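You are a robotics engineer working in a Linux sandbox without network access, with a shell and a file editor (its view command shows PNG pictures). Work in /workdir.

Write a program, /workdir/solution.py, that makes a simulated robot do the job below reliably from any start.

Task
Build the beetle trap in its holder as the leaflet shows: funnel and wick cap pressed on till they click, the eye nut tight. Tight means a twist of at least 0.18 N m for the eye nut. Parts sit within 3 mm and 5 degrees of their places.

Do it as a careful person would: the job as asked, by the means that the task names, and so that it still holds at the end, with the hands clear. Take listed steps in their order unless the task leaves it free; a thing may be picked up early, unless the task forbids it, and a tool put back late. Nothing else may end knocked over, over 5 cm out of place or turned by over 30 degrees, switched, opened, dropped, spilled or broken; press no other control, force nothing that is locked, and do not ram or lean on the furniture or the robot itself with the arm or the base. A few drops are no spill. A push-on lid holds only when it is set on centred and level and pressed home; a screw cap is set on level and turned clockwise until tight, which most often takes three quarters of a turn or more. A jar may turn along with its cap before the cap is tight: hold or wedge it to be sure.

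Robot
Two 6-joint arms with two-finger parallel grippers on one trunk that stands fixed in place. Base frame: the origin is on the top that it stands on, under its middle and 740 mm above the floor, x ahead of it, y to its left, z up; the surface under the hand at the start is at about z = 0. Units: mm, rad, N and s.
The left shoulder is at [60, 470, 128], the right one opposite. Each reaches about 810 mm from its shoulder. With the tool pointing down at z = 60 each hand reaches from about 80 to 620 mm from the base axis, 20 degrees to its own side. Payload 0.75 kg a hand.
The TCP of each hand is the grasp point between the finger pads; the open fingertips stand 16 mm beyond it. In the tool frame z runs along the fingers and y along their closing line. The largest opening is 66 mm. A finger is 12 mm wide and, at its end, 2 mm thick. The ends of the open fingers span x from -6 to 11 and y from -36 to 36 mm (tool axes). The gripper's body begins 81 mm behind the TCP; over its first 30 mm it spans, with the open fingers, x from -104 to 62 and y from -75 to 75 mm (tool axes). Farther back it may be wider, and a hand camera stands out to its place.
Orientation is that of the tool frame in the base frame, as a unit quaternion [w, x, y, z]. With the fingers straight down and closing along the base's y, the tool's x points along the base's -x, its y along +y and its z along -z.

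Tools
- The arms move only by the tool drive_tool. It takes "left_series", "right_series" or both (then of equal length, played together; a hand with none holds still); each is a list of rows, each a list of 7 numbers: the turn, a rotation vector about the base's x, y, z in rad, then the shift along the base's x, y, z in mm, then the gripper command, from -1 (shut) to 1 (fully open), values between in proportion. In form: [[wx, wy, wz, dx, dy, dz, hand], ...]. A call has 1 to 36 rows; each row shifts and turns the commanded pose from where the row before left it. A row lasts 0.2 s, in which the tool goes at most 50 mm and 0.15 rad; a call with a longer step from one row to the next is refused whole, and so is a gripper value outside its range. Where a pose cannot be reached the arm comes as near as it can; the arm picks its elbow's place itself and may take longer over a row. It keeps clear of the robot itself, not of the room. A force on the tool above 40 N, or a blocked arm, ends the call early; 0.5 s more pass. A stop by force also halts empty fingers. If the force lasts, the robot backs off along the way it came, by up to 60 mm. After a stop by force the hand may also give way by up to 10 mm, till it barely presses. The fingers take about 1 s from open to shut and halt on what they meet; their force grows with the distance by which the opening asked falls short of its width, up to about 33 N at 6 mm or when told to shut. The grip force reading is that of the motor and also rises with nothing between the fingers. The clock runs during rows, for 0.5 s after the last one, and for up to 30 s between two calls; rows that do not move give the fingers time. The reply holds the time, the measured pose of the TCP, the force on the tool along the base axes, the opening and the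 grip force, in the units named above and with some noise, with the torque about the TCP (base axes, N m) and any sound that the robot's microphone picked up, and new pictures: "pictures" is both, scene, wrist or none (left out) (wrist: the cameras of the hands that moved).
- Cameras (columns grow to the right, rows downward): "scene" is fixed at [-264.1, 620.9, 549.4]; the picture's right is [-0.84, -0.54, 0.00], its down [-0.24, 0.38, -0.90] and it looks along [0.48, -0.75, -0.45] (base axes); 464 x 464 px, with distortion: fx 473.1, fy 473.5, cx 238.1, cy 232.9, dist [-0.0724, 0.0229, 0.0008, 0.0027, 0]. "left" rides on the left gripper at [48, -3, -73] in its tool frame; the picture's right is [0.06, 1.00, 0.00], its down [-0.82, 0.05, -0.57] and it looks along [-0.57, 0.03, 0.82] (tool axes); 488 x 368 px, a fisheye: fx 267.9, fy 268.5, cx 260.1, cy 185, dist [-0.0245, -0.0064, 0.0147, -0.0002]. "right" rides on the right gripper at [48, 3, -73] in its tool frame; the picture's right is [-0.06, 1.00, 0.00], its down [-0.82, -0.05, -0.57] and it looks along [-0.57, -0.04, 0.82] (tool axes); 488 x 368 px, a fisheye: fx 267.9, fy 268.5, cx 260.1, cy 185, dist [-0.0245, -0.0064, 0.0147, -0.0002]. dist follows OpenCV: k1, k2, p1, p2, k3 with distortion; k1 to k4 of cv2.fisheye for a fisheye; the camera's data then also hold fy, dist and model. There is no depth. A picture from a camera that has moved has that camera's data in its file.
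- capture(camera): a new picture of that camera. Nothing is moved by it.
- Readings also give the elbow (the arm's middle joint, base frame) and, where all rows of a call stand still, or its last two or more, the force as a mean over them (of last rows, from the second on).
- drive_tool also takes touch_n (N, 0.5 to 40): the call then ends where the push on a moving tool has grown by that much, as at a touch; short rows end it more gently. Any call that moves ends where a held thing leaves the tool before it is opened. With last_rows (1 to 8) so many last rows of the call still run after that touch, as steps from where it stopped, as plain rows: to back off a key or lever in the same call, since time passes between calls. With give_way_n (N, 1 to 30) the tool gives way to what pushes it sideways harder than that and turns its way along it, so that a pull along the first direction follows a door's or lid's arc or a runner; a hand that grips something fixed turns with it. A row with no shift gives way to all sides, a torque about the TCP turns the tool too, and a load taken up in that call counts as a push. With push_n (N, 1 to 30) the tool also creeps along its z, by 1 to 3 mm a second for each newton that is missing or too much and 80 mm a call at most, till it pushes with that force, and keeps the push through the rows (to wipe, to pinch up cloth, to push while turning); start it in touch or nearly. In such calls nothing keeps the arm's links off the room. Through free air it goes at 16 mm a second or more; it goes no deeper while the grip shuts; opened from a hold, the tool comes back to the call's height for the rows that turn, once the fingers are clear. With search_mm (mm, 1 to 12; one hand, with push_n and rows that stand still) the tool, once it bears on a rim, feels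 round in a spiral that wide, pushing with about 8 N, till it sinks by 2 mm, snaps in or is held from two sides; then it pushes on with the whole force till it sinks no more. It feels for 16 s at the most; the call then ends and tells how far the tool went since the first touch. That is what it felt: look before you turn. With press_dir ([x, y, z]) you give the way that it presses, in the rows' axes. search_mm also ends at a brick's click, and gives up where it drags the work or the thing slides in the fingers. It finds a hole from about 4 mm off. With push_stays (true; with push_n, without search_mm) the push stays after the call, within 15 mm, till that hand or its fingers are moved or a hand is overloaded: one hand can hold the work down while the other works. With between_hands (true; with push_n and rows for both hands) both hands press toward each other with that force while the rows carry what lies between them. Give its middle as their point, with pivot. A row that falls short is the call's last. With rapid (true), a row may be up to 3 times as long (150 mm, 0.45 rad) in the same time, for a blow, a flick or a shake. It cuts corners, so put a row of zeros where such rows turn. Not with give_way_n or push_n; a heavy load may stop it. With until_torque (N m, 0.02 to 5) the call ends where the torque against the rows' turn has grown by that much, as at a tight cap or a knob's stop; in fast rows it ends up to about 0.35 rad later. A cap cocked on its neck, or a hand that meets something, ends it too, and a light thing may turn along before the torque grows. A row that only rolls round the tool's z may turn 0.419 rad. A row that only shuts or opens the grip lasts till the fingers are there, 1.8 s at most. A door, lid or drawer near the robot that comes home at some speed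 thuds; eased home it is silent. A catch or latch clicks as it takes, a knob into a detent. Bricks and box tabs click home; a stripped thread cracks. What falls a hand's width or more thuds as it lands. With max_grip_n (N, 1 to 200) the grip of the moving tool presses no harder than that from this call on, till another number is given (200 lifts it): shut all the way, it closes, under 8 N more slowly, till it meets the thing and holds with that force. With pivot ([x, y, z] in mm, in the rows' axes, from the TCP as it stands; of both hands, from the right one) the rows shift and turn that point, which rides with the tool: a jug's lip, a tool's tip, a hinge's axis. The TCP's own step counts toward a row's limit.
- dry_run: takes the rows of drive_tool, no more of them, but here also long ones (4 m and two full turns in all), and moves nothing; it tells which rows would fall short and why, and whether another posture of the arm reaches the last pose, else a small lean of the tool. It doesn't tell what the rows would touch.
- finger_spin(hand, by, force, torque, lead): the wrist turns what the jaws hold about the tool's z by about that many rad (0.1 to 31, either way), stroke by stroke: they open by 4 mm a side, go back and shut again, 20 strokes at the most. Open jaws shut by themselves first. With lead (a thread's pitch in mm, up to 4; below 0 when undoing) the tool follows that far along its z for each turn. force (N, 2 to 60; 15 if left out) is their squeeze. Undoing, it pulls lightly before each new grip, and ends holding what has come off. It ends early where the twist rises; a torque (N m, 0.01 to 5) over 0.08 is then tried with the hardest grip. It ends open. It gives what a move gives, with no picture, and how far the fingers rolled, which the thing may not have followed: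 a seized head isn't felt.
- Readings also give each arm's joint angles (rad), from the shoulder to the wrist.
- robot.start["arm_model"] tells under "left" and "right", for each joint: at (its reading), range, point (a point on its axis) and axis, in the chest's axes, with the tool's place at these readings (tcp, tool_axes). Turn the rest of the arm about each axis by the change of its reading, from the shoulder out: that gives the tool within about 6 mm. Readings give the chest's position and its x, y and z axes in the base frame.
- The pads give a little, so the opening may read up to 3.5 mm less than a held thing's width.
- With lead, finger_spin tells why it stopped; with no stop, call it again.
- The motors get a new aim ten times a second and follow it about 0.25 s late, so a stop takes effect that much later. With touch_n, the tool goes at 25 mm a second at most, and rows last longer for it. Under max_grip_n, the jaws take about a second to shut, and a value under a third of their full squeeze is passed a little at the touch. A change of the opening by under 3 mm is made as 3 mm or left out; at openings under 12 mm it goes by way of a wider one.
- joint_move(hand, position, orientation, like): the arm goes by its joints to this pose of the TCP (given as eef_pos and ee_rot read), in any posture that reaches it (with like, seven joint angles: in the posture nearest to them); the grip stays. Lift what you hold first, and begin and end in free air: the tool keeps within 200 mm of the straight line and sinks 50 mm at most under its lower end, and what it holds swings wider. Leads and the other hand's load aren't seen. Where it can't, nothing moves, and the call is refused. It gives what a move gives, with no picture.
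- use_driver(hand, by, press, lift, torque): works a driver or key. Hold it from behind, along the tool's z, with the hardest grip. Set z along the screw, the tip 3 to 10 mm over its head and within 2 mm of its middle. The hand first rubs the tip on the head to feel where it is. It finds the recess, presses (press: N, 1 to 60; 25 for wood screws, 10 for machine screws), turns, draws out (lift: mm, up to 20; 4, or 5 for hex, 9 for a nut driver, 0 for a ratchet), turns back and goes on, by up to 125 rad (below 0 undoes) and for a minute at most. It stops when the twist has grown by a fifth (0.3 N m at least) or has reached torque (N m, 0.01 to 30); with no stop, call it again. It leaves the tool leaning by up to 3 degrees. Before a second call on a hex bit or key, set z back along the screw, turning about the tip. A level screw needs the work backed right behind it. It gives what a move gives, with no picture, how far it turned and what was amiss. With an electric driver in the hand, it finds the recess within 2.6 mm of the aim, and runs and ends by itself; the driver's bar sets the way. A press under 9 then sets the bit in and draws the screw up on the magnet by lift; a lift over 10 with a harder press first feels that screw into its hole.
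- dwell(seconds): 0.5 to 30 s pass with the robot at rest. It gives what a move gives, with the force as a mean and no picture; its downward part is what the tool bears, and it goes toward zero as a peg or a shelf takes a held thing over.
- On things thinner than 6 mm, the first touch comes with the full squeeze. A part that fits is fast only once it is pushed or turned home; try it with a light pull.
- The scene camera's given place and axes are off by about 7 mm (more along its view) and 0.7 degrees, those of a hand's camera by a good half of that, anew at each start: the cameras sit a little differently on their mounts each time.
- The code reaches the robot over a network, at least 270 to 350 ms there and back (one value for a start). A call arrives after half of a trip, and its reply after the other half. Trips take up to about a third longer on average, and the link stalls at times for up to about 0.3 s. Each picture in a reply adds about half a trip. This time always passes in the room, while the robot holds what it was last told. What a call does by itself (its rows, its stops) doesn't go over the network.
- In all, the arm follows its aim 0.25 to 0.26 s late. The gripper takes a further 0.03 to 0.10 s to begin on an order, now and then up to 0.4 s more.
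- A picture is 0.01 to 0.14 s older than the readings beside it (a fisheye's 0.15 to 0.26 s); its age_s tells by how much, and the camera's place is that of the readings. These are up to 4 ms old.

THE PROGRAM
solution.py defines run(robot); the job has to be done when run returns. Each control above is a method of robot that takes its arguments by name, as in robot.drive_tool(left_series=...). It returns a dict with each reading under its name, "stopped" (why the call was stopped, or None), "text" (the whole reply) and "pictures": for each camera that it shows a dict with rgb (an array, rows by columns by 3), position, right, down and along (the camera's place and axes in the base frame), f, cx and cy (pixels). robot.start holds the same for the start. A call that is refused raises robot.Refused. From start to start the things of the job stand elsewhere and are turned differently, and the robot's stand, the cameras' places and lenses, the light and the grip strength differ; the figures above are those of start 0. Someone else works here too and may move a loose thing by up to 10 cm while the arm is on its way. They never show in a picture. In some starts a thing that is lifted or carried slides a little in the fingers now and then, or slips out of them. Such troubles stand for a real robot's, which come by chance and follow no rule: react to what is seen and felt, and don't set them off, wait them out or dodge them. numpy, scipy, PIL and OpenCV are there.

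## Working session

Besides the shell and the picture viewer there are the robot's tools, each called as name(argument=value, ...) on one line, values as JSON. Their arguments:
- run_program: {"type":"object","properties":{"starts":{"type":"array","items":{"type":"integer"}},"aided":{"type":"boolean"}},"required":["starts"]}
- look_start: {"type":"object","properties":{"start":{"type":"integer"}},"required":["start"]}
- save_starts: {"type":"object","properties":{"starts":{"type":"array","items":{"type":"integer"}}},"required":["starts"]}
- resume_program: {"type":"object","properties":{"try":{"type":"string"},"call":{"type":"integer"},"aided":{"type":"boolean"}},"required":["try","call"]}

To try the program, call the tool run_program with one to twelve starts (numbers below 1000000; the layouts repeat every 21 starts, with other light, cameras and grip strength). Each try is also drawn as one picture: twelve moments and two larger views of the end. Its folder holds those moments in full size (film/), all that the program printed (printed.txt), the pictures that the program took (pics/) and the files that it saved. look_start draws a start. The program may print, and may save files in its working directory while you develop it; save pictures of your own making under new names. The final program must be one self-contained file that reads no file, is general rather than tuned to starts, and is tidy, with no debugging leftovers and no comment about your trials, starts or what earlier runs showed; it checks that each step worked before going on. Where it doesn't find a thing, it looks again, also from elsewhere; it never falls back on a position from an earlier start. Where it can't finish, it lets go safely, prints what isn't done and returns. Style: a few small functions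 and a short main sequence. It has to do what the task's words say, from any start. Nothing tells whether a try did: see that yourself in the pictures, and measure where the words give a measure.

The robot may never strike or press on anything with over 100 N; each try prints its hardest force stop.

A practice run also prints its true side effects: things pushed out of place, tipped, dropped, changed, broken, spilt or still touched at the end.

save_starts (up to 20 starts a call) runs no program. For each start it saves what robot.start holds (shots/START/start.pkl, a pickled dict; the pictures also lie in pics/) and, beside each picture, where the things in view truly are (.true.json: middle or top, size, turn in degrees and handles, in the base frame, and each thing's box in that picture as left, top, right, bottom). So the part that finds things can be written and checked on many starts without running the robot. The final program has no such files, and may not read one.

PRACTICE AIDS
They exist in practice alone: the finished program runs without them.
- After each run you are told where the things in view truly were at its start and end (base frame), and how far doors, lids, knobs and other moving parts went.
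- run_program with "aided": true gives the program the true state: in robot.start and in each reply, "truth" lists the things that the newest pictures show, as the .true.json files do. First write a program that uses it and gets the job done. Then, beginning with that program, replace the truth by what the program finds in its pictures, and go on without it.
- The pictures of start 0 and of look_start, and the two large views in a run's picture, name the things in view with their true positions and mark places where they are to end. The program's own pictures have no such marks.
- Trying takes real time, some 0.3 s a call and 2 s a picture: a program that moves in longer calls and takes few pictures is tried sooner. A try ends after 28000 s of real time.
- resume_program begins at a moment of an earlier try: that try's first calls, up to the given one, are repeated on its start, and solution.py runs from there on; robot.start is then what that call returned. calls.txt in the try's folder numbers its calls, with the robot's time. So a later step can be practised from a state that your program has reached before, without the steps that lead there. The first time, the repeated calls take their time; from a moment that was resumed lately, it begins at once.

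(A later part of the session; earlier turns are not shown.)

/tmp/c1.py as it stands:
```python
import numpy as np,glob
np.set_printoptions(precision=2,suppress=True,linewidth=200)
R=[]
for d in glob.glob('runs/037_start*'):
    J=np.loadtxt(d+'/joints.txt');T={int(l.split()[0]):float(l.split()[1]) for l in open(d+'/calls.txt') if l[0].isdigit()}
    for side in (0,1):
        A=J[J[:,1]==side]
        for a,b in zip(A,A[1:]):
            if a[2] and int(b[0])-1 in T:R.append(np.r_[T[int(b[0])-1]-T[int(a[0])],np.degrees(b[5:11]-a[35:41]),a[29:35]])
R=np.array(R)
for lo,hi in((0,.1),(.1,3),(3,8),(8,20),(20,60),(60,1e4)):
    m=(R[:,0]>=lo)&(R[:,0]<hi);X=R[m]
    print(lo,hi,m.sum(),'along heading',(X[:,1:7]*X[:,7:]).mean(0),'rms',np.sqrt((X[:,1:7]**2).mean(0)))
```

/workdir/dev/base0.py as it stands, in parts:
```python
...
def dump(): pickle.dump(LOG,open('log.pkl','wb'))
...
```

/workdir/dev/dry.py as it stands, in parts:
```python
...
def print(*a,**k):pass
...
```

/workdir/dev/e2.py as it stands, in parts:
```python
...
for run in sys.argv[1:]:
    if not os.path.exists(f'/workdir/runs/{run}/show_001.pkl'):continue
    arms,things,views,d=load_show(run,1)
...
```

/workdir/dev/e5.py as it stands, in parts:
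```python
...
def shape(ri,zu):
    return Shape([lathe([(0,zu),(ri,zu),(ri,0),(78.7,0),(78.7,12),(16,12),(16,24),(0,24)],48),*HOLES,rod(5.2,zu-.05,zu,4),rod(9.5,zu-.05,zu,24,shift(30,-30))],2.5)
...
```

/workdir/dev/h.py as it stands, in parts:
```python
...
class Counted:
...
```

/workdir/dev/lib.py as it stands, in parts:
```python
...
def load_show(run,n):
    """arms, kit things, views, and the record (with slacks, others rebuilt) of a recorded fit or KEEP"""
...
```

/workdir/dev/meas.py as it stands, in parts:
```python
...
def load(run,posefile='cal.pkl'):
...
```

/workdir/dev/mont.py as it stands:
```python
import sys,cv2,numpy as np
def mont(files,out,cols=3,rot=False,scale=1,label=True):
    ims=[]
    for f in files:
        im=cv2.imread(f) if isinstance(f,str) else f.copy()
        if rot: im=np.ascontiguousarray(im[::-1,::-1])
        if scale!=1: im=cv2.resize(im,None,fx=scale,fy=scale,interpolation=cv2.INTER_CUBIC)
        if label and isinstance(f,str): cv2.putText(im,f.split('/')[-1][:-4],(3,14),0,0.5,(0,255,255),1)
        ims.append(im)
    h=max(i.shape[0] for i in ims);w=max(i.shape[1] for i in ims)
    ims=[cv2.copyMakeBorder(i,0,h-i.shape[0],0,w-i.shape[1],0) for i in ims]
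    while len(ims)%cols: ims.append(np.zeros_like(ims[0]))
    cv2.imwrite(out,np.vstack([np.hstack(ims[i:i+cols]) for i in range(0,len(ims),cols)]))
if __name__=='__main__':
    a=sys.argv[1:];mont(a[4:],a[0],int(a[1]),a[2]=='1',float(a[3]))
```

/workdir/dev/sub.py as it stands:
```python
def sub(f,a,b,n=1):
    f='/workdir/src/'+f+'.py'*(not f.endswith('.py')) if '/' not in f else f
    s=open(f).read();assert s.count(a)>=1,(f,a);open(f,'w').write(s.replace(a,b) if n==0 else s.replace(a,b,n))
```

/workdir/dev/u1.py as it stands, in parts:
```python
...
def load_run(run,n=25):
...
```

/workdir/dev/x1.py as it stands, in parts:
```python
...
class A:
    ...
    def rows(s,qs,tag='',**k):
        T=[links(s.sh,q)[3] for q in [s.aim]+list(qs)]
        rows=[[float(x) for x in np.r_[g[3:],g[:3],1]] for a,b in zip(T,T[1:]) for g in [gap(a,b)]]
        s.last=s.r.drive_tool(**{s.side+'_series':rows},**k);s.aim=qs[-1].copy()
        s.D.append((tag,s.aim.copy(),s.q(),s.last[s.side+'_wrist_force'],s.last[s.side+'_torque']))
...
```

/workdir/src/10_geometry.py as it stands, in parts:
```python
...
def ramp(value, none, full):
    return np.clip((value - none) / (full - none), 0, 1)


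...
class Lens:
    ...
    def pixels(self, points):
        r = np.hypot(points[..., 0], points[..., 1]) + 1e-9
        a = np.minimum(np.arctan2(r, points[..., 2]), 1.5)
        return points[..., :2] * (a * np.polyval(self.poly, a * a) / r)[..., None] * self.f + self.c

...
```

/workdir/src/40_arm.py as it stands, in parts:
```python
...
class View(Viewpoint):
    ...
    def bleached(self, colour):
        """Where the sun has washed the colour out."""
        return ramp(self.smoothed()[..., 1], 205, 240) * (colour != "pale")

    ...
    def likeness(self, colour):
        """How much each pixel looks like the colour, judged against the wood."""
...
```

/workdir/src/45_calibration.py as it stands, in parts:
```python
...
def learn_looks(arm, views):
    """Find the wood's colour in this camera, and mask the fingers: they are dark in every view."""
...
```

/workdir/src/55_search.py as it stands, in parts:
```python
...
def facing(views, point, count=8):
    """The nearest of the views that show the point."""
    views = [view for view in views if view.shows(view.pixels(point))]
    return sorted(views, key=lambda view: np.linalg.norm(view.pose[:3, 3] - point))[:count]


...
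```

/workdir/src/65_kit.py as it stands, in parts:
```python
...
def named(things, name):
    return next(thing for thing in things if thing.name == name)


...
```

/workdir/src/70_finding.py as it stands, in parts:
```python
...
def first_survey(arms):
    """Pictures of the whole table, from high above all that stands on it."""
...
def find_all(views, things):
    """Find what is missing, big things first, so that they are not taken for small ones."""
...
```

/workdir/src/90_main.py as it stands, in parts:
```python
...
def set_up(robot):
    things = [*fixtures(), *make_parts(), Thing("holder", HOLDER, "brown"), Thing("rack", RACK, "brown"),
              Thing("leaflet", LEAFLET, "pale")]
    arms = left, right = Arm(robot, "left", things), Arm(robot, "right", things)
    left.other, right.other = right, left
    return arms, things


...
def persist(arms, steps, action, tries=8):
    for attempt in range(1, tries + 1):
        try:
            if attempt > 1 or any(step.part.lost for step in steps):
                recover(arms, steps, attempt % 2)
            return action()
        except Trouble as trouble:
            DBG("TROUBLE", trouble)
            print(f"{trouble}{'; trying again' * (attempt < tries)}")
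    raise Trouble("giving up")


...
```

View /workdir/m.png

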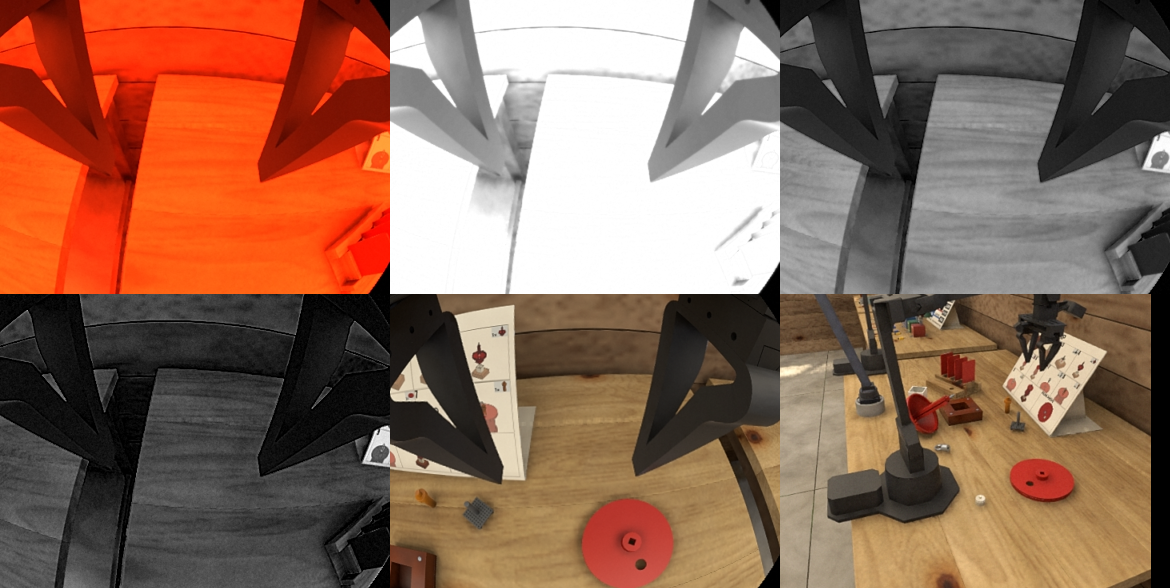

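```bash
cd /workdir/dev && python - <<'E'
import glob,cv2,numpy as np,re
n=0
for d in sorted(glob.glob('/workdir/runs/05[05]_*')+glob.glob('/workdir/runs/049_*')):
  for s in ('left','right'):
    fs=sorted(glob.glob(d+f'/pics/*_{s}.png'));V=[]
    for f in fs:
        im=cv2.imread(f)[300:340,30:70].reshape(-1,3)[:,::-1];L=np.log(im.mean(0)+8.);V.append([L[1],L[0]-L[1],L[2]-L[1]])
    V=np.array(V);n+=len(V)
    if len(V)<3:continue
    D=abs(V-np.median(V,0))
    for k in np.nonzero((D[:,1]>.5)|(D[:,2]>.4))[0]:print(fs[k],V[k].round(2),np.median(V,0).round(2))
print(n)
E
cat full.py h.py | head -150
```

```text
/workdir/runs/050_start73/pics/067_right.png [ 3.61  0.64 -0.07] [ 3.89  0.13 -0.14]
/workdir/runs/050_start73/pics/072_right.png [ 3.68  0.66 -0.08] [ 3.89  0.13 -0.14]
/workdir/runs/055_start211/pics/506_right.png [ 3.96  0.75 -0.22] [ 3.93  0.2  -0.21]
4552
_run=run
def run(robot):
    try:_run(Counted(robot))
    except Exception:DBG(traceback.format_exc())


import pickle,os,time,re,traceback
np.set_printoptions(precision=1,suppress=True,linewidth=200)
_T0=time.time();_N=[0,0];_log=open('dbg.txt','a')
def _f(a):
    if isinstance(a,np.ndarray) and a.shape==(6,):return '['+' '.join('%.1f'%x for x in a*[1,1,1,57.3,57.3,57.3])+']'
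    if isinstance(a,(np.ndarray,list,tuple)) and np.ndim(a)==1 and not any(isinstance(x,str) for x in a):return '['+' '.join('%.1f'%x for x in a)+']'
    if isinstance(a,(float,np.floating)):return '%.2f'%a
    return str(a)
def DBG(*a):print('c%d'%_N[0],*map(_f,a),file=_log,flush=True)
import inspect
_TRUTH={};_EST={};_THINGS=[]
_NAMES={'jar':'catch jar','strainer':'drain strainer','fin':'trap fin','roof':'trap roof','vial':'lure vial','funnel':'trap funnel','nut':'eye nut','cap':'wick cap','rack':'fin rack','leaflet':'trap leaflet'}
_SHAPES={v:k for k,v in list(globals().items()) if isinstance(v,Shape)}|{FINGERS[0]:'FINGERS[0]',FINGERS[1]:'FINGERS[1]'}
def truth_of(name,mid,age=8):
    c=_TRUTH.get(_NAMES.get(name.split()[0]),(0,[]))
    return min(c[1],key=lambda t:np.linalg.norm(t['centre']-mid),default=None) if c[0]>=_N[0]-age else None
def terr(t,pose):
    mid=carry(pose,t.shape.middle);tr=truth_of(t.name,mid)
    if not tr:return ''
    yaw=(np.arctan2(pose[1,0],pose[0,0])/DEG-tr['yaw']+45)%90-45 if tr['tilt']<12 and t.shape not in(VIAL,CAP) else 0
    return 'E<%.0f %.0f %.0f t%.0f y%.0f>'%(*(mid-tr['centre']),tilt_of(pose)-tr['tilt'],yaw)
def draw_fit(views,things,others,poses,label,size=480):
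    homes={m:m.pose for m in poses};ims=[]
    for m in poses:m.pose=poses[m]
    for v in views:
        uv=[seen_edges(v,t,[*things,*others,*v.hands])[1] for t in things]
        al=uv[0] if len(uv[0]) else v.pixels(things[0].middle)[None]
        c=(al.max(0)+al.min(0))/2;h=np.clip((al.max(0)-al.min(0)).max()*.6+25,70,190)
        s=size/(2*h)*(-1 if v.pose[2,1]>0 else 1);M=np.array([[s,0,size/2-s*c[0]],[0,s,size/2-s*c[1]]])
        im=cv2.warpAffine(np.ascontiguousarray(v.rgb[...,::-1]),M,(size,size),flags=cv2.INTER_CUBIC);im=(255*(im/255.)**.75).astype(np.uint8)
        for u,col in zip(uv,itertools.cycle([(255,255,0),(0,255,0),(0,255,255)])):
            for p in (u@M[:,:2].T+M[:,2]):cv2.circle(im,tuple(int(x*8) for x in p),5,col,-1,cv2.LINE_AA,3)
        cv2.putText(im,'%s %s'%(label,v.arm.side),(3,14),0,.5,(0,255,255),1);ims.append(im)
    for m in poses:m.pose=homes[m]
    return ims
def pack(views,things):
    T=lambda t:(t.name,_SHAPES.get(t.shape),t.colour,t.pose)
    return dict(things=[T(t) for t in things],views=[dict(side=v.arm.side,rgb=v.rgb,pose=v.pose,joints=v.joints,masked=v.masked,hands=[T(t) for t in v.hands]) for v in views],
      arms={v.arm.side:(v.arm.errors,v.arm.wood) for v in views},truth=_TRUTH,call=_N[0])
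_fit=fit
def fit(slacks,views,others,*a,**k):
    c0=time.process_time();r=_fit(slacks,views,others,*a,**k);c0=time.process_time()-c0;_N[1]+=1
    st=inspect.stack(0);tag=st[2 if st[1].function=='measure' else 1].function;things=things_in(slacks);al=list(dict.fromkeys([*things,*others]));mem=[*al,*views]
    pickle.dump(pack(views,al)|dict(tag=tag,args=(a,k),others=[al.index(t) for t in others],slacks=[([mem.index(m) for m in s.members],s.axes,s.sizes) for s in slacks],result={mem.index(m):p for m,p in r.poses.items()}),open('show_%03d.pkl'%_N[1],'wb'))
    ims=draw_fit(views,things,others,r.poses,'%d c%d %s'%(_N[1],_N[0],tag))
    if ims:cv2.imwrite('show_%03d_%s.jpg'%(_N[1],tag),np.hstack(ims),[cv2.IMWRITE_JPEG_QUALITY,90])
    M=lambda t,p:p@shift(*t.shape.middle)
    DBG('#%d'%_N[1],tag,things[0].name,*['%d'%(100*s) for s in r.support.values()],gap(M(things[0],things[0].pose),M(things[0],r.poses[things[0]])),*[terr(t,r.poses[t]) for t in things[:2]],'%ds'%c0)
    return r
class Counted:
    def __init__(s,robot):s.r=robot;s.start=robot.start;s.Refused=robot.Refused
    def __getattr__(s,name):
        def call(**k):
            r=getattr(s.r,name)(**k);_N[0]+=1
            if r.get('truth') and name=='capture':
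                new={}
                for t in r['truth']:new.setdefault(t['name'],[]).append(t)
                _TRUTH.update({k:(_N[0],v) for k,v in new.items()})
                pickle.dump((_N[0],r['truth'],{t.name:t.pose for t in _THINGS}),open('truth.pkl','ab'))
                for t in known(_THINGS):
                    tr=t.name in _NAMES and truth_of(t.name,t.middle,0)
                    if tr:
                        d=tr['centre']-t.middle
                        if np.linalg.norm(d-_EST.get(t.name,0))>12 and np.linalg.norm(d)>12:DBG('EVENT',t.name,'truly off by',d,'tilt',tr['tilt'])
                        _EST[t.name]=d
            if r.get('stopped'):DBG('STOPPED',r['stopped'])
            m=re.search(r'(?m)^.*out of reach.*$',r.get('text') or '')
            if m:DBG('REACH',m.group(0)[55:200])
            m=re.search(r'(?im)^.*(sound|heard|click|thud).*$',r.get('text') or '')
            if m:DBG('SOUND',m.group(0)[:200])
            return r
        return call
_KEEP=('held_width','errors','heading','wood','fingers','hold','goal','aim','mount','lens','read','width')
def CHECKPOINT(arms,tag):
    st=dict(n=_N[0],arms=[{k:(getattr(a,k) if k!='lens' else a.lens.__dict__) for k in _KEEP}|{'load':a.load and a.load.name} for a in arms],things={t.name:t.pose for t in arms[0].things},joined=[t.name for t in arms[0].things if t.joined],slots={t.name:t.slot for t in arms[0].things})
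    pickle.dump(st,open('ck_%s.pkl'%tag,'wb'));DBG('CHECKPOINT',tag,'t=%d real=%d cpu=%d'%(arms[1].reply['t'],time.time()-_T0,time.process_time()))
def KEEP(views,arms):
    _N[1]+=1;DBG('KEEP',_N[1]);pickle.dump(pack(views,known(arms[0].things)),open('show_%03d.pkl'%_N[1],'wb'))
_set_up=set_up
def set_up(robot):
    arms,things=_set_up(robot);_THINGS[:]=things;return arms,things
def START():return int(re.search(r'start(\d+)',os.getcwd()).group(1))
def begin(robot,ck=None):
    robot=Counted(robot);s=START()
    if ck:
        live=robot.start;robot.start=pickle.load(open('/workdir/data/s0/start.pkl','rb'))
    arms,things=set_up(robot)
    if ck:
        st=pickle.load(open('/workdir/runs/'+ck,'rb'));_N[0]=st['n']
        for t in things:t.pose=st['things'].get(t.name);t.joined=t.name in st.get('joined',());t.slot=st['slots'][t.name] if 'slots' in st else None if t.joined else t.slot
        for a,d in zip(arms,st['arms']):
            for k in _KEEP:
                if k!='lens' and k in d:setattr(a,k,d[k])
            if 'aim' not in d:
                a.aim=q=a.goal+a.lead(a.goal);T=links(a.shoulder,q)[3]
                a.note(robot.joint_move(hand=a.side,position=T[:3,3].tolist(),orientation=np.roll(Rotation.from_matrix(T[:3,:3]).as_quat(),1).tolist(),like=[q[0],q[1],0,q[2],q[3],q[4],q[5]]))
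            a.load=d['load'] and named(things,d['load'])
    else:
        st=pickle.load(open(f'/workdir/data/world{s}.pkl','rb'))
        for t in things:t.pose=st['things'].get(t.name)
        for a,e,w in zip(arms,st['errors'],st['wood']):a.errors,a.wood=e,w
        for a in arms:a.move(shift(z=max(0.,290-a.pose[2,3]))@a.pose)
    return arms,things
_note=Arm.note
def _noted(s,r):s.reply=r;_note(s,r)
Arm.note=_noted
_play=Arm.play;_J=open('joints.txt','a')
def _logged(s,path,*a,**k):
    g0,h0,q0=s.goal,s.heading,s.joints;ok=_play(s,path,*a,**k)
    if len(path):print(_N[0],int(s.side=='right'),int(ok),len(path),int(s.load is not None),*np.round(np.r_[q0,g0,h0,s.goal,s.heading,s.joints],5),file=_J,flush=True)
    return ok
Arm.play=_logged
```

```bash
cd /workdir && cat dev/build.sh; cat > dev/surv2.py <<'E'
def run(robot):
    robot=Counted(robot);arms,things=set_up(robot)
    first_survey(arms)
E
dev/build.sh dev/surv2.py; cat dev/c1.py | head -20
```

```text
#!/bin/bash
cd /workdir; cat src/*.py dev/h.py "$1" > solution.py; python -m py_compile solution.py
from lib import *
def truth(run):
    out={}
    with open(f'/workdir/runs/{run}/truth.pkl','rb') as f:
        while True:
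            try:n,tr,_=pickle.load(f)
            except EOFError:break
            if n>60:break
            for t in tr:out[(t['name'],tuple(t['centre']) if t['name']=='trap fin' else 0)]=t
    return list(out.values())
if __name__=='__main__':
    ims=[]
    for run in sys.argv[1:]:
        arms,things,views,d=load_show(run,1)
        tr=[t for t in truth(run) if t['name']=='trap fin']
        c=np.mean([t['centre'] for t in tr],0)+[0,0,20]
        for v in facing(views,c,6)[:6:2]:
            uv=v.pixels(c);M=np.array([[1.,0,100-uv[0]],[0,1,100-uv[1]]])
            lk=np.uint8(255*np.dstack([v.likeness('pale'),v.likeness('brown'),v.likeness('red')]))
            ims+=[cv2.warpAffine(np.ascontiguousarray(x),M,(200,200)) for x in (v.rgb[...,::-1],lk)]
```

run_program(starts=[153,129,135,101,1053,1095,1086,1013], aided=true)

```text
start 153: the program ran to its end; ended at 142 s after 56 calls; force stops 0; side effects: none; picture: runs/062_start153/film.png
truly, at the start (base frame, mm): catch jar middle [166.0, -38.0, 38.0], turned 152.0 degrees; drain strainer middle [437.0, -287.0, 29.0], turned 54.0 degrees; trap fin middle [337.0, 169.0, 70.0], turned 23.0 degrees; trap fin middle [355.0, 128.0, 70.0], turned 23.0 degrees; trap fin middle [372.0, 86.0, 70.0], turned 23.0 degrees; trap fin middle [389.0, 45.0, 70.0], turned 23.0 degrees; trap roof middle [367.0, -545.0, 12.0], turned -119.0 degrees; lure vial middle [454.0, -176.0, 30.0], turned -136.0 degrees; trap funnel middle [169.0, -208.0, 77.0], turned 144.0 degrees; eye nut middle [170.0, -325.0, 8.0], turned -142.0 degrees; wick cap middle [193.0, -566.0, 10.0], turned 110.0 degrees; trap leaflet middle [617.0, -174.0, 133.0], turned -95.0 degrees
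truly, at the end (base frame, mm): catch jar middle [166.0, -38.0, 38.0], turned 152.0 degrees; drain strainer middle [437.0, -287.0, 29.0], turned 54.0 degrees; trap fin middle [337.0, 169.0, 70.0], turned 23.0 degrees; trap fin middle [355.0, 128.0, 70.0], turned 23.0 degrees; trap fin middle [372.0, 86.0, 70.0], turned 23.0 degrees; trap fin middle [389.0, 45.0, 70.0], turned 23.0 degrees; trap roof middle [367.0, -545.0, 12.0], turned -119.0 degrees; lure vial middle [454.0, -176.0, 30.0], turned -136.0 degrees; trap funnel middle [169.0, -208.0, 77.0], turned 144.0 degrees; eye nut middle [170.0, -325.0, 8.0], turned -142.0 degrees; wick cap middle [193.0, -566.0, 10.0], turned 110.0 degrees

start 129: the program ran to its end; ended at 146 s after 56 calls; force stops 0; side effects: none; picture: runs/062_start129/film.png
truly, at the start (base frame, mm): catch jar middle [138.0, 282.0, 38.0], turned 58.0 degrees; drain strainer middle [403.0, 235.0, 29.0], turned 92.0 degrees; trap fin middle [308.0, 230.0, 70.0], turned -3.0 degrees; trap fin middle [306.0, 185.0, 70.0], turned -3.0 degrees; trap fin middle [304.0, 140.0, 70.0], turned -3.0 degrees; trap fin middle [302.0, 95.0, 70.0], turned -3.0 degrees; trap roof middle [288.0, -394.0, 12.0], turned 100.0 degrees; lure vial middle [372.0, 0.0, 30.0], turned -58.0 degrees; trap funnel middle [152.0, -46.0, 77.0], turned 151.0 degrees; eye nut middle [408.0, -201.0, 8.0], turned 133.0 degrees; wick cap middle [152.0, -349.0, 10.0], turned 2.0 degrees; fin rack middle [281.0, 163.0, 22.0], turned -93.0 degrees; trap leaflet middle [576.0, 77.0, 133.0], turned -91.0 degrees
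truly, at the end (base frame, mm): catch jar middle [138.0, 282.0, 38.0], turned 58.0 degrees; drain strainer middle [403.0, 235.0, 29.0], turned 92.0 degrees; trap fin middle [308.0, 230.0, 70.0], turned -3.0 degrees; trap fin middle [306.0, 185.0, 70.0], turned -3.0 degrees; trap fin middle [304.0, 140.0, 70.0], turned -3.0 degrees; trap fin middle [302.0, 95.0, 70.0], turned -3.0 degrees; trap roof middle [288.0, -394.0, 12.0], turned 100.0 degrees; lure vial middle [372.0, 0.0, 30.0], turned -58.0 degrees; trap funnel middle [152.0, -46.0, 77.0], turned 151.0 degrees; eye nut middle [408.0, -201.0, 8.0], turned 133.0 degrees; wick cap middle [152.0, -349.0, 10.0], turned 2.0 degrees; fin rack middle [281.0, 163.0, 22.0], turned -93.0 degrees

start 135: the program ran to its end; ended at 145 s after 56 calls; force stops 0; side effects: none; picture: runs/062_start135/film.png
truly, at the start (base frame, mm): catch jar middle [190.0, -19.0, 38.0], turned -56.0 degrees; drain strainer middle [429.0, -190.0, 29.0], turned -130.0 degrees; trap fin middle [432.0, 127.0, 70.0], turned -34.0 degrees; trap fin middle [408.0, 89.0, 70.0], turned -34.0 degrees; trap fin middle [383.0, 52.0, 70.0], turned -34.0 degrees; trap fin middle [358.0, 14.0, 70.0], turned -34.0 degrees; trap roof middle [262.0, -488.0, 12.0], turned 71.0 degrees; lure vial middle [144.0, 227.0, 30.0], turned 122.0 degrees; trap funnel middle [106.0, -222.0, 77.0], turned 3.0 degrees; eye nut middle [268.0, -320.0, 8.0], turned 0.0 degrees; wick cap middle [234.0, -237.0, 10.0], turned 151.0 degrees; fin rack middle [375.0, 83.0, 22.0], turned -124.0 degrees
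truly, at the end (base frame, mm): catch jar middle [190.0, -19.0, 38.0], turned -56.0 degrees; drain strainer middle [429.0, -190.0, 29.0], turned -130.0 degrees; trap fin middle [432.0, 127.0, 70.0], turned -34.0 degrees; trap fin middle [408.0, 89.0, 70.0], turned -34.0 degrees; trap fin middle [383.0, 52.0, 70.0], turned -34.0 degrees; trap fin middle [358.0, 14.0, 70.0], turned -34.0 degrees; trap roof middle [262.0, -488.0, 12.0], turned 71.0 degrees; lure vial middle [144.0, 227.0, 30.0], turned 122.0 degrees; trap funnel middle [106.0, -222.0, 77.0], turned 3.0 degrees; eye nut middle [268.0, -320.0, 8.0], turned 0.0 degrees; wick cap middle [234.0, -237.0, 10.0], turned 151.0 degrees

start 101: the program ran to its end; ended at 150 s after 56 calls; force stops 0; side effects: none; picture: runs/062_start101/film.png
truly, at the start (base frame, mm): catch jar middle [131.0, -114.0, 38.0], turned -74.0 degrees; drain strainer middle [374.0, 109.0, 29.0], turned 65.0 degrees; trap fin middle [249.0, 233.0, 70.0], turned -28.0 degrees; trap fin middle [228.0, 193.0, 70.0], turned -28.0 degrees; trap fin middle [206.0, 154.0, 70.0], turned -28.0 degrees; trap fin middle [185.0, 114.0, 70.0], turned -28.0 degrees; trap roof middle [321.0, -498.0, 12.0], turned -100.0 degrees; lure vial middle [425.0, 276.0, 30.0], turned -51.0 degrees; trap funnel middle [410.0, -268.0, 77.0], turned -88.0 degrees; eye nut middle [134.0, -343.0, 8.0], turned -140.0 degrees; wick cap middle [176.0, -191.0, 10.0], turned -75.0 degrees; fin rack middle [196.0, 185.0, 22.0], turned -118.0 degrees; trap leaflet middle [651.0, -163.0, 133.0], turned -102.0 degrees
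truly, at the end (base frame, mm): catch jar middle [131.0, -114.0, 38.0], turned -74.0 degrees; drain strainer middle [374.0, 109.0, 29.0], turned 65.0 degrees; trap fin middle [249.0, 233.0, 70.0], turned -28.0 degrees; trap fin middle [228.0, 193.0, 70.0], turned -28.0 degrees; trap fin middle [206.0, 154.0, 70.0], turned -28.0 degrees; trap fin middle [185.0, 114.0, 70.0], turned -28.0 degrees; trap roof middle [321.0, -498.0, 12.0], turned -100.0 degrees; lure vial middle [425.0, 276.0, 30.0], turned -51.0 degrees; trap funnel middle [410.0, -268.0, 77.0], turned -88.0 degrees; eye nut middle [134.0, -343.0, 8.0], turned -140.0 degrees; wick cap middle [176.0, -191.0, 10.0], turned -75.0 degrees; fin rack middle [196.0, 185.0, 22.0], turned -118.0 degrees

start 1053: the program ran to its end; ended at 145 s after 56 calls; force stops 0; side effects: none; picture: runs/062_start1053/film.png
truly, at the start (base frame, mm): catch jar middle [138.0, 282.0, 38.0], turned 58.0 degrees; drain strainer middle [403.0, 235.0, 29.0], turned 92.0 degrees; trap fin middle [308.0, 230.0, 70.0], turned -3.0 degrees; trap fin middle [306.0, 185.0, 70.0], turned -3.0 degrees; trap fin middle [304.0, 140.0, 70.0], turned -3.0 degrees; trap fin middle [302.0, 95.0, 70.0], turned -3.0 degrees; trap roof middle [288.0, -394.0, 12.0], turned 100.0 degrees; lure vial middle [372.0, 0.0, 30.0], turned -58.0 degrees; trap funnel middle [152.0, -46.0, 77.0], turned 151.0 degrees; eye nut middle [408.0, -200.0, 8.0], turned 133.0 degrees; wick cap middle [152.0, -349.0, 10.0], turned 2.0 degrees; fin rack middle [281.0, 163.0, 22.0], turned -93.0 degrees; trap leaflet middle [576.0, 77.0, 133.0], turned -91.0 degrees
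truly, at the end (base frame, mm): catch jar middle [138.0, 282.0, 38.0], turned 58.0 degrees; drain strainer middle [403.0, 235.0, 29.0], turned 92.0 degrees; trap fin middle [308.0, 230.0, 70.0], turned -3.0 degrees; trap fin middle [306.0, 185.0, 70.0], turned -3.0 degrees; trap fin middle [304.0, 140.0, 70.0], turned -3.0 degrees; trap fin middle [302.0, 95.0, 70.0], turned -3.0 degrees; trap roof middle [288.0, -394.0, 12.0], turned 100.0 degrees; lure vial middle [372.0, 0.0, 30.0], turned -58.0 degrees; trap funnel middle [152.0, -46.0, 77.0], turned 151.0 degrees; eye nut middle [408.0, -200.0, 8.0], turned 133.0 degrees; wick cap middle [152.0, -349.0, 10.0], turned 2.0 degrees; fin rack middle [281.0, 163.0, 22.0], turned -93.0 degrees

start 1095: the program ran to its end; ended at 149 s after 56 calls; force stops 0; side effects: none; picture: runs/062_start1095/film.png
truly, at the start (base frame, mm): catch jar middle [138.0, 282.0, 38.0], turned 58.0 degrees; drain strainer middle [403.0, 235.0, 29.0], turned 92.0 degrees; trap fin middle [308.0, 230.0, 70.0], turned -3.0 degrees; trap fin middle [306.0, 185.0, 70.0], turned -3.0 degrees; trap fin middle [304.0, 140.0, 70.0], turned -3.0 degrees; trap fin middle [302.0, 95.0, 70.0], turned -3.0 degrees; trap roof middle [288.0, -394.0, 12.0], turned 100.0 degrees; lure vial middle [372.0, 0.0, 30.0], turned -58.0 degrees; trap funnel middle [152.0, -46.0, 77.0], turned 151.0 degrees; eye nut middle [408.0, -200.0, 8.0], turned 133.0 degrees; wick cap middle [152.0, -349.0, 10.0], turned 2.0 degrees; fin rack middle [281.0, 163.0, 22.0], turned -93.0 degrees; trap leaflet middle [576.0, 77.0, 133.0], turned -91.0 degrees
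truly, at the end (base frame, mm): catch jar middle [138.0, 282.0, 38.0], turned 58.0 degrees; drain strainer middle [403.0, 235.0, 29.0], turned 92.0 degrees; trap fin middle [308.0, 230.0, 70.0], turned -3.0 degrees; trap fin middle [306.0, 185.0, 70.0], turned -3.0 degrees; trap fin middle [304.0, 140.0, 70.0], turned -3.0 degrees; trap fin middle [302.0, 95.0, 70.0], turned -3.0 degrees; trap roof middle [288.0, -394.0, 12.0], turned 100.0 degrees; lure vial middle [372.0, 0.0, 30.0], turned -58.0 degrees; trap funnel middle [152.0, -46.0, 77.0], turned 151.0 degrees; eye nut middle [408.0, -200.0, 8.0], turned 133.0 degrees; wick cap middle [152.0, -349.0, 10.0], turned 2.0 degrees; fin rack middle [281.0, 163.0, 22.0], turned -93.0 degrees

start 1086: the program ran to its end; ended at 145 s after 56 calls; force stops 0; side effects: none; picture: runs/062_start1086/film.png
truly, at the start (base frame, mm): catch jar middle [76.0, -230.0, 38.0], turned 14.0 degrees; drain strainer middle [125.0, -136.0, 29.0], turned -12.0 degrees; trap fin middle [308.0, 210.0, 70.0], turned 31.0 degrees; trap fin middle [331.0, 172.0, 70.0], turned 31.0 degrees; trap fin middle [354.0, 133.0, 70.0], turned 31.0 degrees; trap fin middle [377.0, 94.0, 70.0], turned 31.0 degrees; trap roof middle [486.0, -572.0, 12.0], turned -100.0 degrees; lure vial middle [159.0, 52.0, 30.0], turned -122.0 degrees; trap funnel middle [309.0, -358.0, 77.0], turned 167.0 degrees; eye nut middle [239.0, -221.0, 8.0], turned -128.0 degrees; wick cap middle [354.0, -579.0, 10.0], turned 126.0 degrees; fin rack middle [322.0, 140.0, 22.0], turned -59.0 degrees
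truly, at the end (base frame, mm): catch jar middle [76.0, -230.0, 38.0], turned 14.0 degrees; drain strainer middle [125.0, -136.0, 29.0], turned -12.0 degrees; trap fin middle [308.0, 210.0, 70.0], turned 31.0 degrees; trap fin middle [331.0, 172.0, 70.0], turned 31.0 degrees; trap fin middle [354.0, 133.0, 70.0], turned 31.0 degrees; trap fin middle [377.0, 94.0, 70.0], turned 31.0 degrees; trap roof middle [486.0, -572.0, 12.0], turned -100.0 degrees; lure vial middle [159.0, 52.0, 30.0], turned -122.0 degrees; trap funnel middle [309.0, -358.0, 77.0], turned 167.0 degrees; eye nut middle [239.0, -221.0, 8.0], turned -128.0 degrees; wick cap middle [354.0, -579.0, 10.0], turned 126.0 degrees; fin rack middle [322.0, 140.0, 22.0], turned -59.0 degrees

start 1013: the program ran to its end; ended at 143 s after 56 calls; force stops 0; side effects: none; picture: runs/062_start1013/film.png
truly, at the start (base frame, mm): catch jar middle [108.0, -156.0, 38.0], turned -155.0 degrees; drain strainer middle [103.0, -69.0, 29.0], turned -78.0 degrees; trap fin middle [327.0, 184.0, 70.0], turned -12.0 degrees; trap fin middle [317.0, 141.0, 70.0], turned -12.0 degrees; trap fin middle [308.0, 97.0, 70.0], turned -12.0 degrees; trap fin middle [298.0, 53.0, 70.0], turned -12.0 degrees; trap roof middle [323.0, -400.0, 12.0], turned 81.0 degrees; lure vial middle [166.0, 108.0, 30.0], turned -24.0 degrees; trap funnel middle [403.0, -207.0, 77.0], turned -74.0 degrees; eye nut middle [145.0, -239.0, 8.0], turned -17.0 degrees; wick cap middle [234.0, -599.0, 10.0], turned -23.0 degrees; fin rack middle [289.0, 124.0, 22.0], turned -102.0 degrees
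truly, at the end (base frame, mm): catch jar middle [108.0, -156.0, 38.0], turned -155.0 degrees; drain strainer middle [103.0, -69.0, 29.0], turned -78.0 degrees; trap fin middle [327.0, 184.0, 70.0], turned -12.0 degrees; trap fin middle [317.0, 141.0, 70.0], turned -12.0 degrees; trap fin middle [308.0, 97.0, 70.0], turned -12.0 degrees; trap fin middle [298.0, 53.0, 70.0], turned -12.0 degrees; trap roof middle [323.0, -400.0, 12.0], turned 81.0 degrees; lure vial middle [166.0, 108.0, 30.0], turned -24.0 degrees; trap funnel middle [403.0, -207.0, 77.0], turned -74.0 degrees; eye nut middle [145.0, -239.0, 8.0], turned -17.0 degrees; wick cap middle [234.0, -599.0, 10.0], turned -23.0 degrees
```

```bash
cd /workdir/dev && cat > u3.py <<'E'
"""u3.py RUNS: calibrate (cached unless FRESH) and find on recorded surveys, against the layout's truth"""
import lib
from lib import *
from u1 import load_run
NAMES={'jar':'catch jar','strainer':'drain strainer','fin':'trap fin','roof':'trap roof','vial':'lure vial','funnel':'trap funnel','nut':'eye nut','cap':'wick cap','leaflet':'trap leaflet'}
def layout_truth(s):
    f=f'/workdir/data/truth{s%21}.pkl'
    if not os.path.exists(f):
        truth={}
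        for l in pickle.load(open(f'/workdir/data/s{s%21}/log.pkl','rb')):
            for t in l['reply'].get('truth',[]):truth[(t['name'],tuple(t['centre']) if t['name']=='trap fin' else 0)]=t
        pickle.dump(list(truth.values()),open(f,'wb'))
    return pickle.load(open(f,'rb'))
def load_any(run):
    if os.path.exists(f'/workdir/runs/{run}/show_001.pkl'):
        arms,things,views,d=load_show(run,1)
        for t in things[4:]:t.pose=None
        for a in arms:learn_looks(a,[v for v in views if v.arm is a])
        return arms,things,views
    if os.environ.get('FRESH'):os.system(f'rm -f /workdir/data/cal_{run}.pkl')
    return load_run(run)
if __name__=='__main__':
  for run in sys.argv[1:]:
    run=os.path.basename(run)
    try:arms,things,views=load_any(run)
    except Exception as e:print(run,'ERR',repr(e));continue
    log=[];lib.DBG=lambda *a:log.append('%s %02d'%(a[1][:4],100*a[2]))
    find_all(views,things);bad=[];tr=layout_truth(int(run[9:]))
    for t in things[4:]:
        if t.pose is None:bad.append(t.name+'?');continue
        c=[x['centre'] for x in tr if x['name']==NAMES.get(t.name.split()[0])]
        if c:
            e=min(np.linalg.norm(x-t.middle) for x in c)
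            if e>(20 if t.name=='leaflet' else 6):bad.append('%s:%d'%(t.name,e))
    print(run[:3],run[9:],*log,'|',*bad,flush=True)
E
export OMP_NUM_THREADS=1 OPENBLAS_NUM_THREADS=1; time (ls -d ../runs/062_* ../runs/055_start203 | xargs -P2 -n1 python u3.py)
```

```text
055 203 roof 63 fin  69 funn 57 hold 62 leaf 64 jar 57 stra 51 cap 65 nut 68 vial 64 | roof:14 fin 1:7 fin 2:7 fin 3:6 fin 4:6 funnel:11 jar:10 cap:12 nut:12 vial:10
062 101 roof 59 fin  64 funn 64 hold 59 leaf 72 jar 49 stra 50 cap 55 cap 20 cap 28 nut 63 vial 63 | fin 3:6 fin 4:6 cap? vial:7
062 1013 roof 58 fin  59 funn 59 hold 59 leaf 73 jar 56 stra 56 cap 69 nut 65 vial 49 |
062 1053 roof 65 fin  72 funn 64 hold 66 leaf 72 jar 61 stra 55 cap 73 nut 70 vial 65 |
062 1086 roof 65 fin  70 funn 66 hold 63 leaf 73 jar 52 stra 57 cap 70 nut 68 vial 50 |
062 1095 roof 64 fin  63 funn 64 hold 61 leaf 73 jar 58 stra 47 cap 67 nut 66 vial 65 | strainer:9
062 129 roof 63 fin  61 funn 61 hold 64 leaf 69 jar 53 stra 54 cap 70 nut 69 vial 63 |
062 135 roof 64 fin  62 funn 63 hold 58 leaf 58 jar 61 stra 53 cap 67 nut 68 vial 52 |
062 153 roof 67 fin  56 funn 62 hold 50 leaf 69 jar 59 stra 57 cap 74 nut 65 vial 68 |
real	2m49.942s
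user	5m13.421s
sys	0m1.563s
```

```bash
cd /workdir/dev && cat > u4.py <<'E'
"""u4.py run:name ... crops and likeness of a part at its true place"""
from u3 import *
ims=[]
for a in sys.argv[1:]:
    run,name=a.split(':');arms,things,views=load_any(run)
    c=[x['centre'] for x in layout_truth(int(run[9:])) if x['name']==NAMES[name.split()[0]]][0];t=named(things,name)
    h=max(25,t.shape.radius*1.1);s=80/h;vs=facing(views,np.array(c),8);vs+=vs[-1:]*(8-len(vs));rows=[[],[]]
    for v in vs:
        uv=v.pixels(np.array(c));M=np.array([[s,0,80-s*uv[0]],[0,s,80-s*uv[1]]])
        lk=np.uint8(255*np.dstack([v.likeness(t.colour),v.likeness(t.colour),v.bleached(t.colour)]))
        for r,x in zip(rows,(v.rgb[...,::-1],lk)):r.append(cv2.warpAffine(np.ascontiguousarray(x),M,(160,160),flags=cv2.INTER_CUBIC))
        cv2.putText(rows[0][-1],v.arm.side[0],(3,14),0,.5,(255,0,0),1)
    ims+=rows[0]+rows[1]
mont(ims,'/workdir/m.png',8)
E
export OMP_NUM_THREADS=1 OPENBLAS_NUM_THREADS=1; python u4.py 062_start101:cap 062_start153:jar 055_start207:jar
```

```text
(no output)
```

View /workdir/m.png

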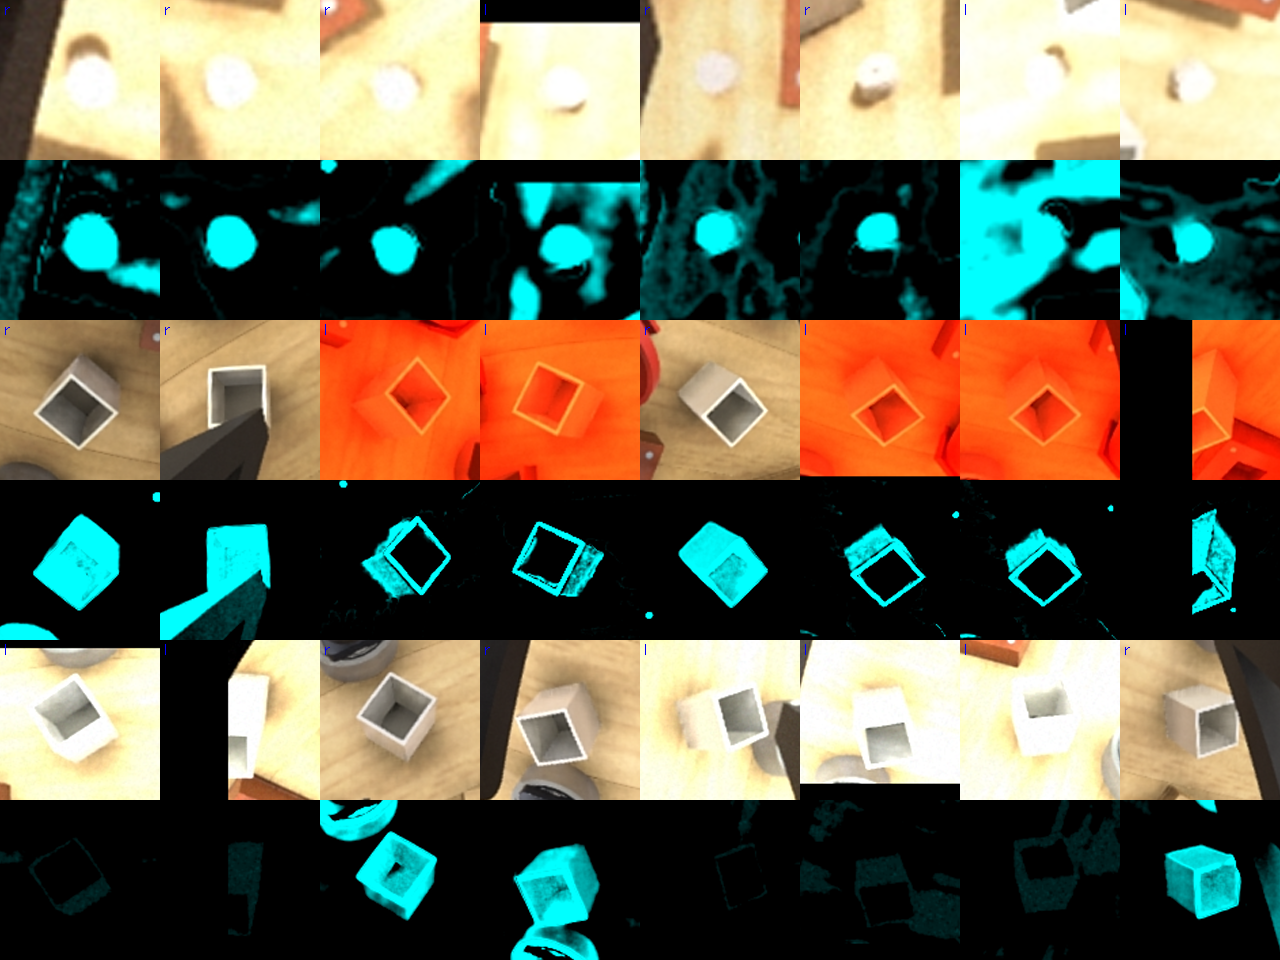

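```bash
cd /workdir/dev && python - <<'E'
from sub import sub
sub('40_arm','''            return ramp(b - r, .13, .27) * ramp(r, .1, 0) * lit * (1 - glare) * (1 - red)''','''            contrast = np.clip((self.arm.wood[0] - self.arm.wood[1]) / .33, .45, 1)
            return ramp((b - r) / contrast, .13, .27) * ramp(r, .1, 0) * lit * (1 - glare) * (1 - red)''')
E
export OMP_NUM_THREADS=1 OPENBLAS_NUM_THREADS=1; python u3.py 055_start207; cd ..; grep -H "again" runs/04[89]*/printed.txt runs/050*/printed.txt | sed 's/runs.//;s/.printed.txt//;s/; trying again//'; grep -c . runs/055_start20[356]/calls.txt; sed -n 60,130p runs/055_start205/calls.txt | awk '{printf "%s:%s:%s ",$1,$2,substr($4,1,1)}'
```

```text
055 207 roof 65 fin  55 funn 63 hold 57 leaf 64 jar 41 stra 54 cap 62 nut 67 vial 53 | jar?
048_start105:the roof is not where it was
048_start145:the strainer is not where it was
048_start145:the strainer does not go in
048_start46:the nut slipped out of the hand
048_start46:the cap is not to be seen
048_start46:the cap is not where it was
048_start46:no hand can bring the cap to its place
048_start46:the cap does not go in
048_start46:the cap does not go in
048_start46:the cap does not go in
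048_start46:the cap does not go in
048_start57:the nut slipped out of the hand
048_start57:no hand can bring the strainer to its place
048_start57:no hand can bring the jar to its place
048_start57:no hand can bring the jar to its place
048_start57:no hand can bring the jar to its place
048_start57:no hand can bring the jar to its place
048_start57:no hand can bring the jar to its place
048_start57:no hand can bring the jar to its place
048_start57:no hand can bring the jar to its place
049_start145:the hand missed the nut
049_start46:the nut is not to be seen
049_start46:the nut is not to be seen
049_start46:the nut is not to be seen
049_start46:the nut is not to be seen
049_start46:the nut does not show on the stud
049_start46:the nut does not show on the stud
049_start46:the nut does not show on the stud
049_start57:the hand missed the cap
049_start57:the cap is not where it was
049_start59:the strainer does not go in
049_start59:the cap is not where it was
049_start61:the strainer is not where it was
049_start66:the hand missed the cap
049_start66:the cap is not where it was
049_start67:the roof slipped out of the hand
050_start46:the cap is not to be seen
050_start72:the roof slipped out of the hand
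050_start73:the nut slipped out of the hand
050_start74:the funnel is not where it was
050_start74:the hand missed the nut
050_start74:the hand missed the nut
050_start74:the hand missed the nut
050_start75:the vial is not where it was
050_start76:the hand missed the strainer
050_start76:the strainer is not where it was
050_start76:the roof slipped out of the hand
050_start76:the hand missed the roof
050_start76:the hand missed the roof
050_start76:the hand missed the roof
050_start76:the hand missed the roof
050_start76:the hand missed the roof
050_start76:the hand missed the roof
runs/055_start203/calls.txt:607
runs/055_start205/calls.txt:603
runs/055_start206/calls.txt:645
60:188.3:d 61:190.7:d 62:192.4:d 63:193.8:d 64:197.0:d 65:199.2:d 66:203.7:d 67:205.2:d 68:205.6:c 69:216.3:d 70:217.5:d 71:218.0:c 72:226.5:d 73:230.6:d 74:231.0:c 75:233.8:d 76:235.2:d 77:236.8:d 78:238.7:d 79:241.1:d 80:243.8:d 81:245.5:d 82:248.2:d 83:250.1:d 84:252.2:d 85:252.6:c 86:257.6:d 87:257.9:c 88:276.3:d 89:277.4:d 90:282.6:d 91:283.1:c 92:287.1:d 93:289.4:d 94:291.1:d 95:292.4:d 96:295.3:d 97:298.3:d 98:301.2:d 99:303.4:d 100:311.0:d 101:314.3:d 102:314.7:c 103:319.0:d 104:319.4:c 105:323.3:d 106:323.7:c 107:332.1:d 108:335.6:d 109:335.9:c 110:341.7:d 111:342.1:c 112:350.5:d 113:350.9:c 114:355.2:d 115:361.6:d 116:362.0:c 117:365.0:d 118:365.4:c 119:369.5:d 120:369.9:c 121:375.1:d 122:375.5:c 123:383.9:d 124:387.3:d 125:387.7:c 126:392.8:d 127:393.1:c 128:399.1:d 129:399.6:c 130:408.2:d 
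```

```bash
cd /workdir; grep -n -B14 -A3 "missed the nut" runs/050_start74/dbg.txt | cut -c1-170 | head -60; grep -n -B8 "missed the" runs/049_start{57,66}/dbg.txt | cut -c16-170
```

```text
164-c385 follow [0.0 0.0 20.5] [0.0 0.2 -0.7 0.1 -0.0 -0.0]
165-c386 follow [0.0 0.0 16.5] [-0.2 0.2 1.0 -0.0 0.0 -0.0]
166-c387 stud [0.0 0.6 0.0] 0.98 [-0.2 0.2 17.5 -0.0 0.0 -0.0]
167-c388 follow [0.0 0.0 16.0] [0.6 0.1 -0.3 -0.0 0.0 -0.0]
168-c389 follow [0.0 0.0 5.0] [-0.5 0.6 -0.0 0.1 -0.0 0.1]
169-c390 press 4 [-0.2 0.5 0.5 0.1 0.3 -0.1] [2.5 6.2 12.2]
170-c391 relaxed [-0.2 0.5 0.5 0.1 0.3 -0.1] [0.8 4.6 5.9]
171-c398 #31 check roof 83 50 67 57 0 0 [-0.2 0.1 -0.3 -0.5 0.3 0.1] E<-1 2 -0 t0 y-1> E<-0 2 -1 t0 y0> 0s
172-c398 measured roof [-0.5 -0.0 -0.3 -0.2 -0.2 0.1]
173-c398 CHECKPOINT roof t=1180 real=2180 cpu=189
174-c398 moves nut ('right', 80)
175-c401 #32 recheck nut 70 [0.4 0.6 -0.5 -1.1 0.4 -0.9] E<0 2 0 t-0 y0> 0s
176-c404 REACH an: row 3 (row 3: the arm would meet the robot's body; short by 6.0 mm and 0.0 rad)
177-c404 grip nut 32.90 20.00 0.20
178:c406 TROUBLE the hand missed the nut
179-c410 moves nut ('right', 80)
180-c413 #33 recheck nut 62 [-0.8 -0.9 -0.7 16.0 -6.6 5.8] E<-1 1 -1 t0 y0> 1s
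181-c416 REACH an: row 3 (row 3: the arm would meet the robot's body; short by 4.0 mm and 0.0 rad)
182-c416 grip nut 32.90 20.00 0.10
183:c418 TROUBLE the hand missed the nut
184-c423 moves nut ('right', 80)
185-c426 #34 recheck nut 73 [1.7 0.9 -0.1 -11.5 3.7 -4.6] E<1 2 -1 t1 y0> 0s
186-c430 REACH an: row 2 (row 2: the arm would meet the robot's body; short by 4.0 mm and 0.0 rad)
187-c430 grip nut 32.90 20.00 0.00
188:c432 TROUBLE the hand missed the nut
189-c436 moves nut ('right', 50)
190-c438 #35 recheck nut 76 [2.3 -1.6 0.0 -4.0 1.7 -0.8] E<3 1 -1 t1 y0> 0s
191-c442 take [-0.2 1.9 1.0 0.2 -0.2 0.2]
7/dbg.txt-284-c555 relaxed [0.1 -1.0 0.3 -0.0 -0.0 -0.7] [4.7 6.2 8.6]
7/dbg.txt-285-c561 #49 check vial 60 84 [0.0 0.8 -0.2 -0.4 -0.1 0.3] E<3 1 -1 t0 y0> E<2 1 -1 t0 y-0> 1s
7/dbg.txt-286-c561 measured vial [0.1 -0.6 0.3 0.0 -0.3 -0.6]
7/dbg.txt-287-c561 CHECKPOINT vial t=1721 real=2832 cpu=265
7/dbg.txt-288-c561 moves cap ('right', 0)
7/dbg.txt-289-c564 #50 recheck cap 71 [-0.6 -0.5 -0.4 0.0 -0.0 -0.3] E<0 1 -1 t0 y0> 0s
7/dbg.txt-290-c568 take [-1.1 1.0 -0.2 0.1 0.5 -0.2]
7/dbg.txt-291-c569 grip cap 0.00 22.00 25.90
7/dbg.txt:292:c571 TROUBLE the hand missed the cap

6/dbg.txt-258-c532 relaxed [0.6 -0.8 0.6 -0.0 -0.2 0.1] [0.1 -6.4 6.0]
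6/dbg.txt-259-c538 #50 check vial 55 78 [0.8 -0.1 -1.2 0.0 0.2 0.1] E<2 -2 -2 t0 y0> E<1 -2 -1 t0 y-1> 1s
6/dbg.txt-260-c538 measured vial [1.2 -0.6 -0.2 -0.1 -0.1 0.0]
6/dbg.txt-261-c538 CHECKPOINT vial t=1664 real=2843 cpu=243
6/dbg.txt-262-c538 moves cap ('right', 10)
6/dbg.txt-263-c541 #51 recheck cap 76 [-0.2 0.7 -0.2 0.4 -0.2 -1.3] E<-2 1 -1 t0 y0> 0s
6/dbg.txt-264-c545 take [0.0 0.1 -1.0 -0.0 0.2 -0.1]
6/dbg.txt-265-c546 grip cap 0.00 22.00 26.30
6/dbg.txt:266:c548 TROUBLE the hand missed the cap
```

```bash
cd /workdir/dev; export OMP_NUM_THREADS=1 OPENBLAS_NUM_THREADS=1; python u4.py 055_start207:jar; cp ../m.png ../m1.png; python - <<'E'
import cv2,glob,numpy as np
from mont import mont
fs=[f for f in sorted(glob.glob('/workdir/runs/055_start205/pics/*.png')) if 88<int(f.split('/')[-1][:3])<175]
print([f.split('/')[-1][:5] for f in fs])
E
```

```text
['089_r', '093_l', '097_l', '109_r', '112_l', '117_r', '130_l', '132_l', '134_l', '138_l', '140_l', '143_l', '146_r', '148_r', '151_r', '153_r', '156_r', '159_r', '161_r', '164_r', '167_r', '169_r', '172_l']
```

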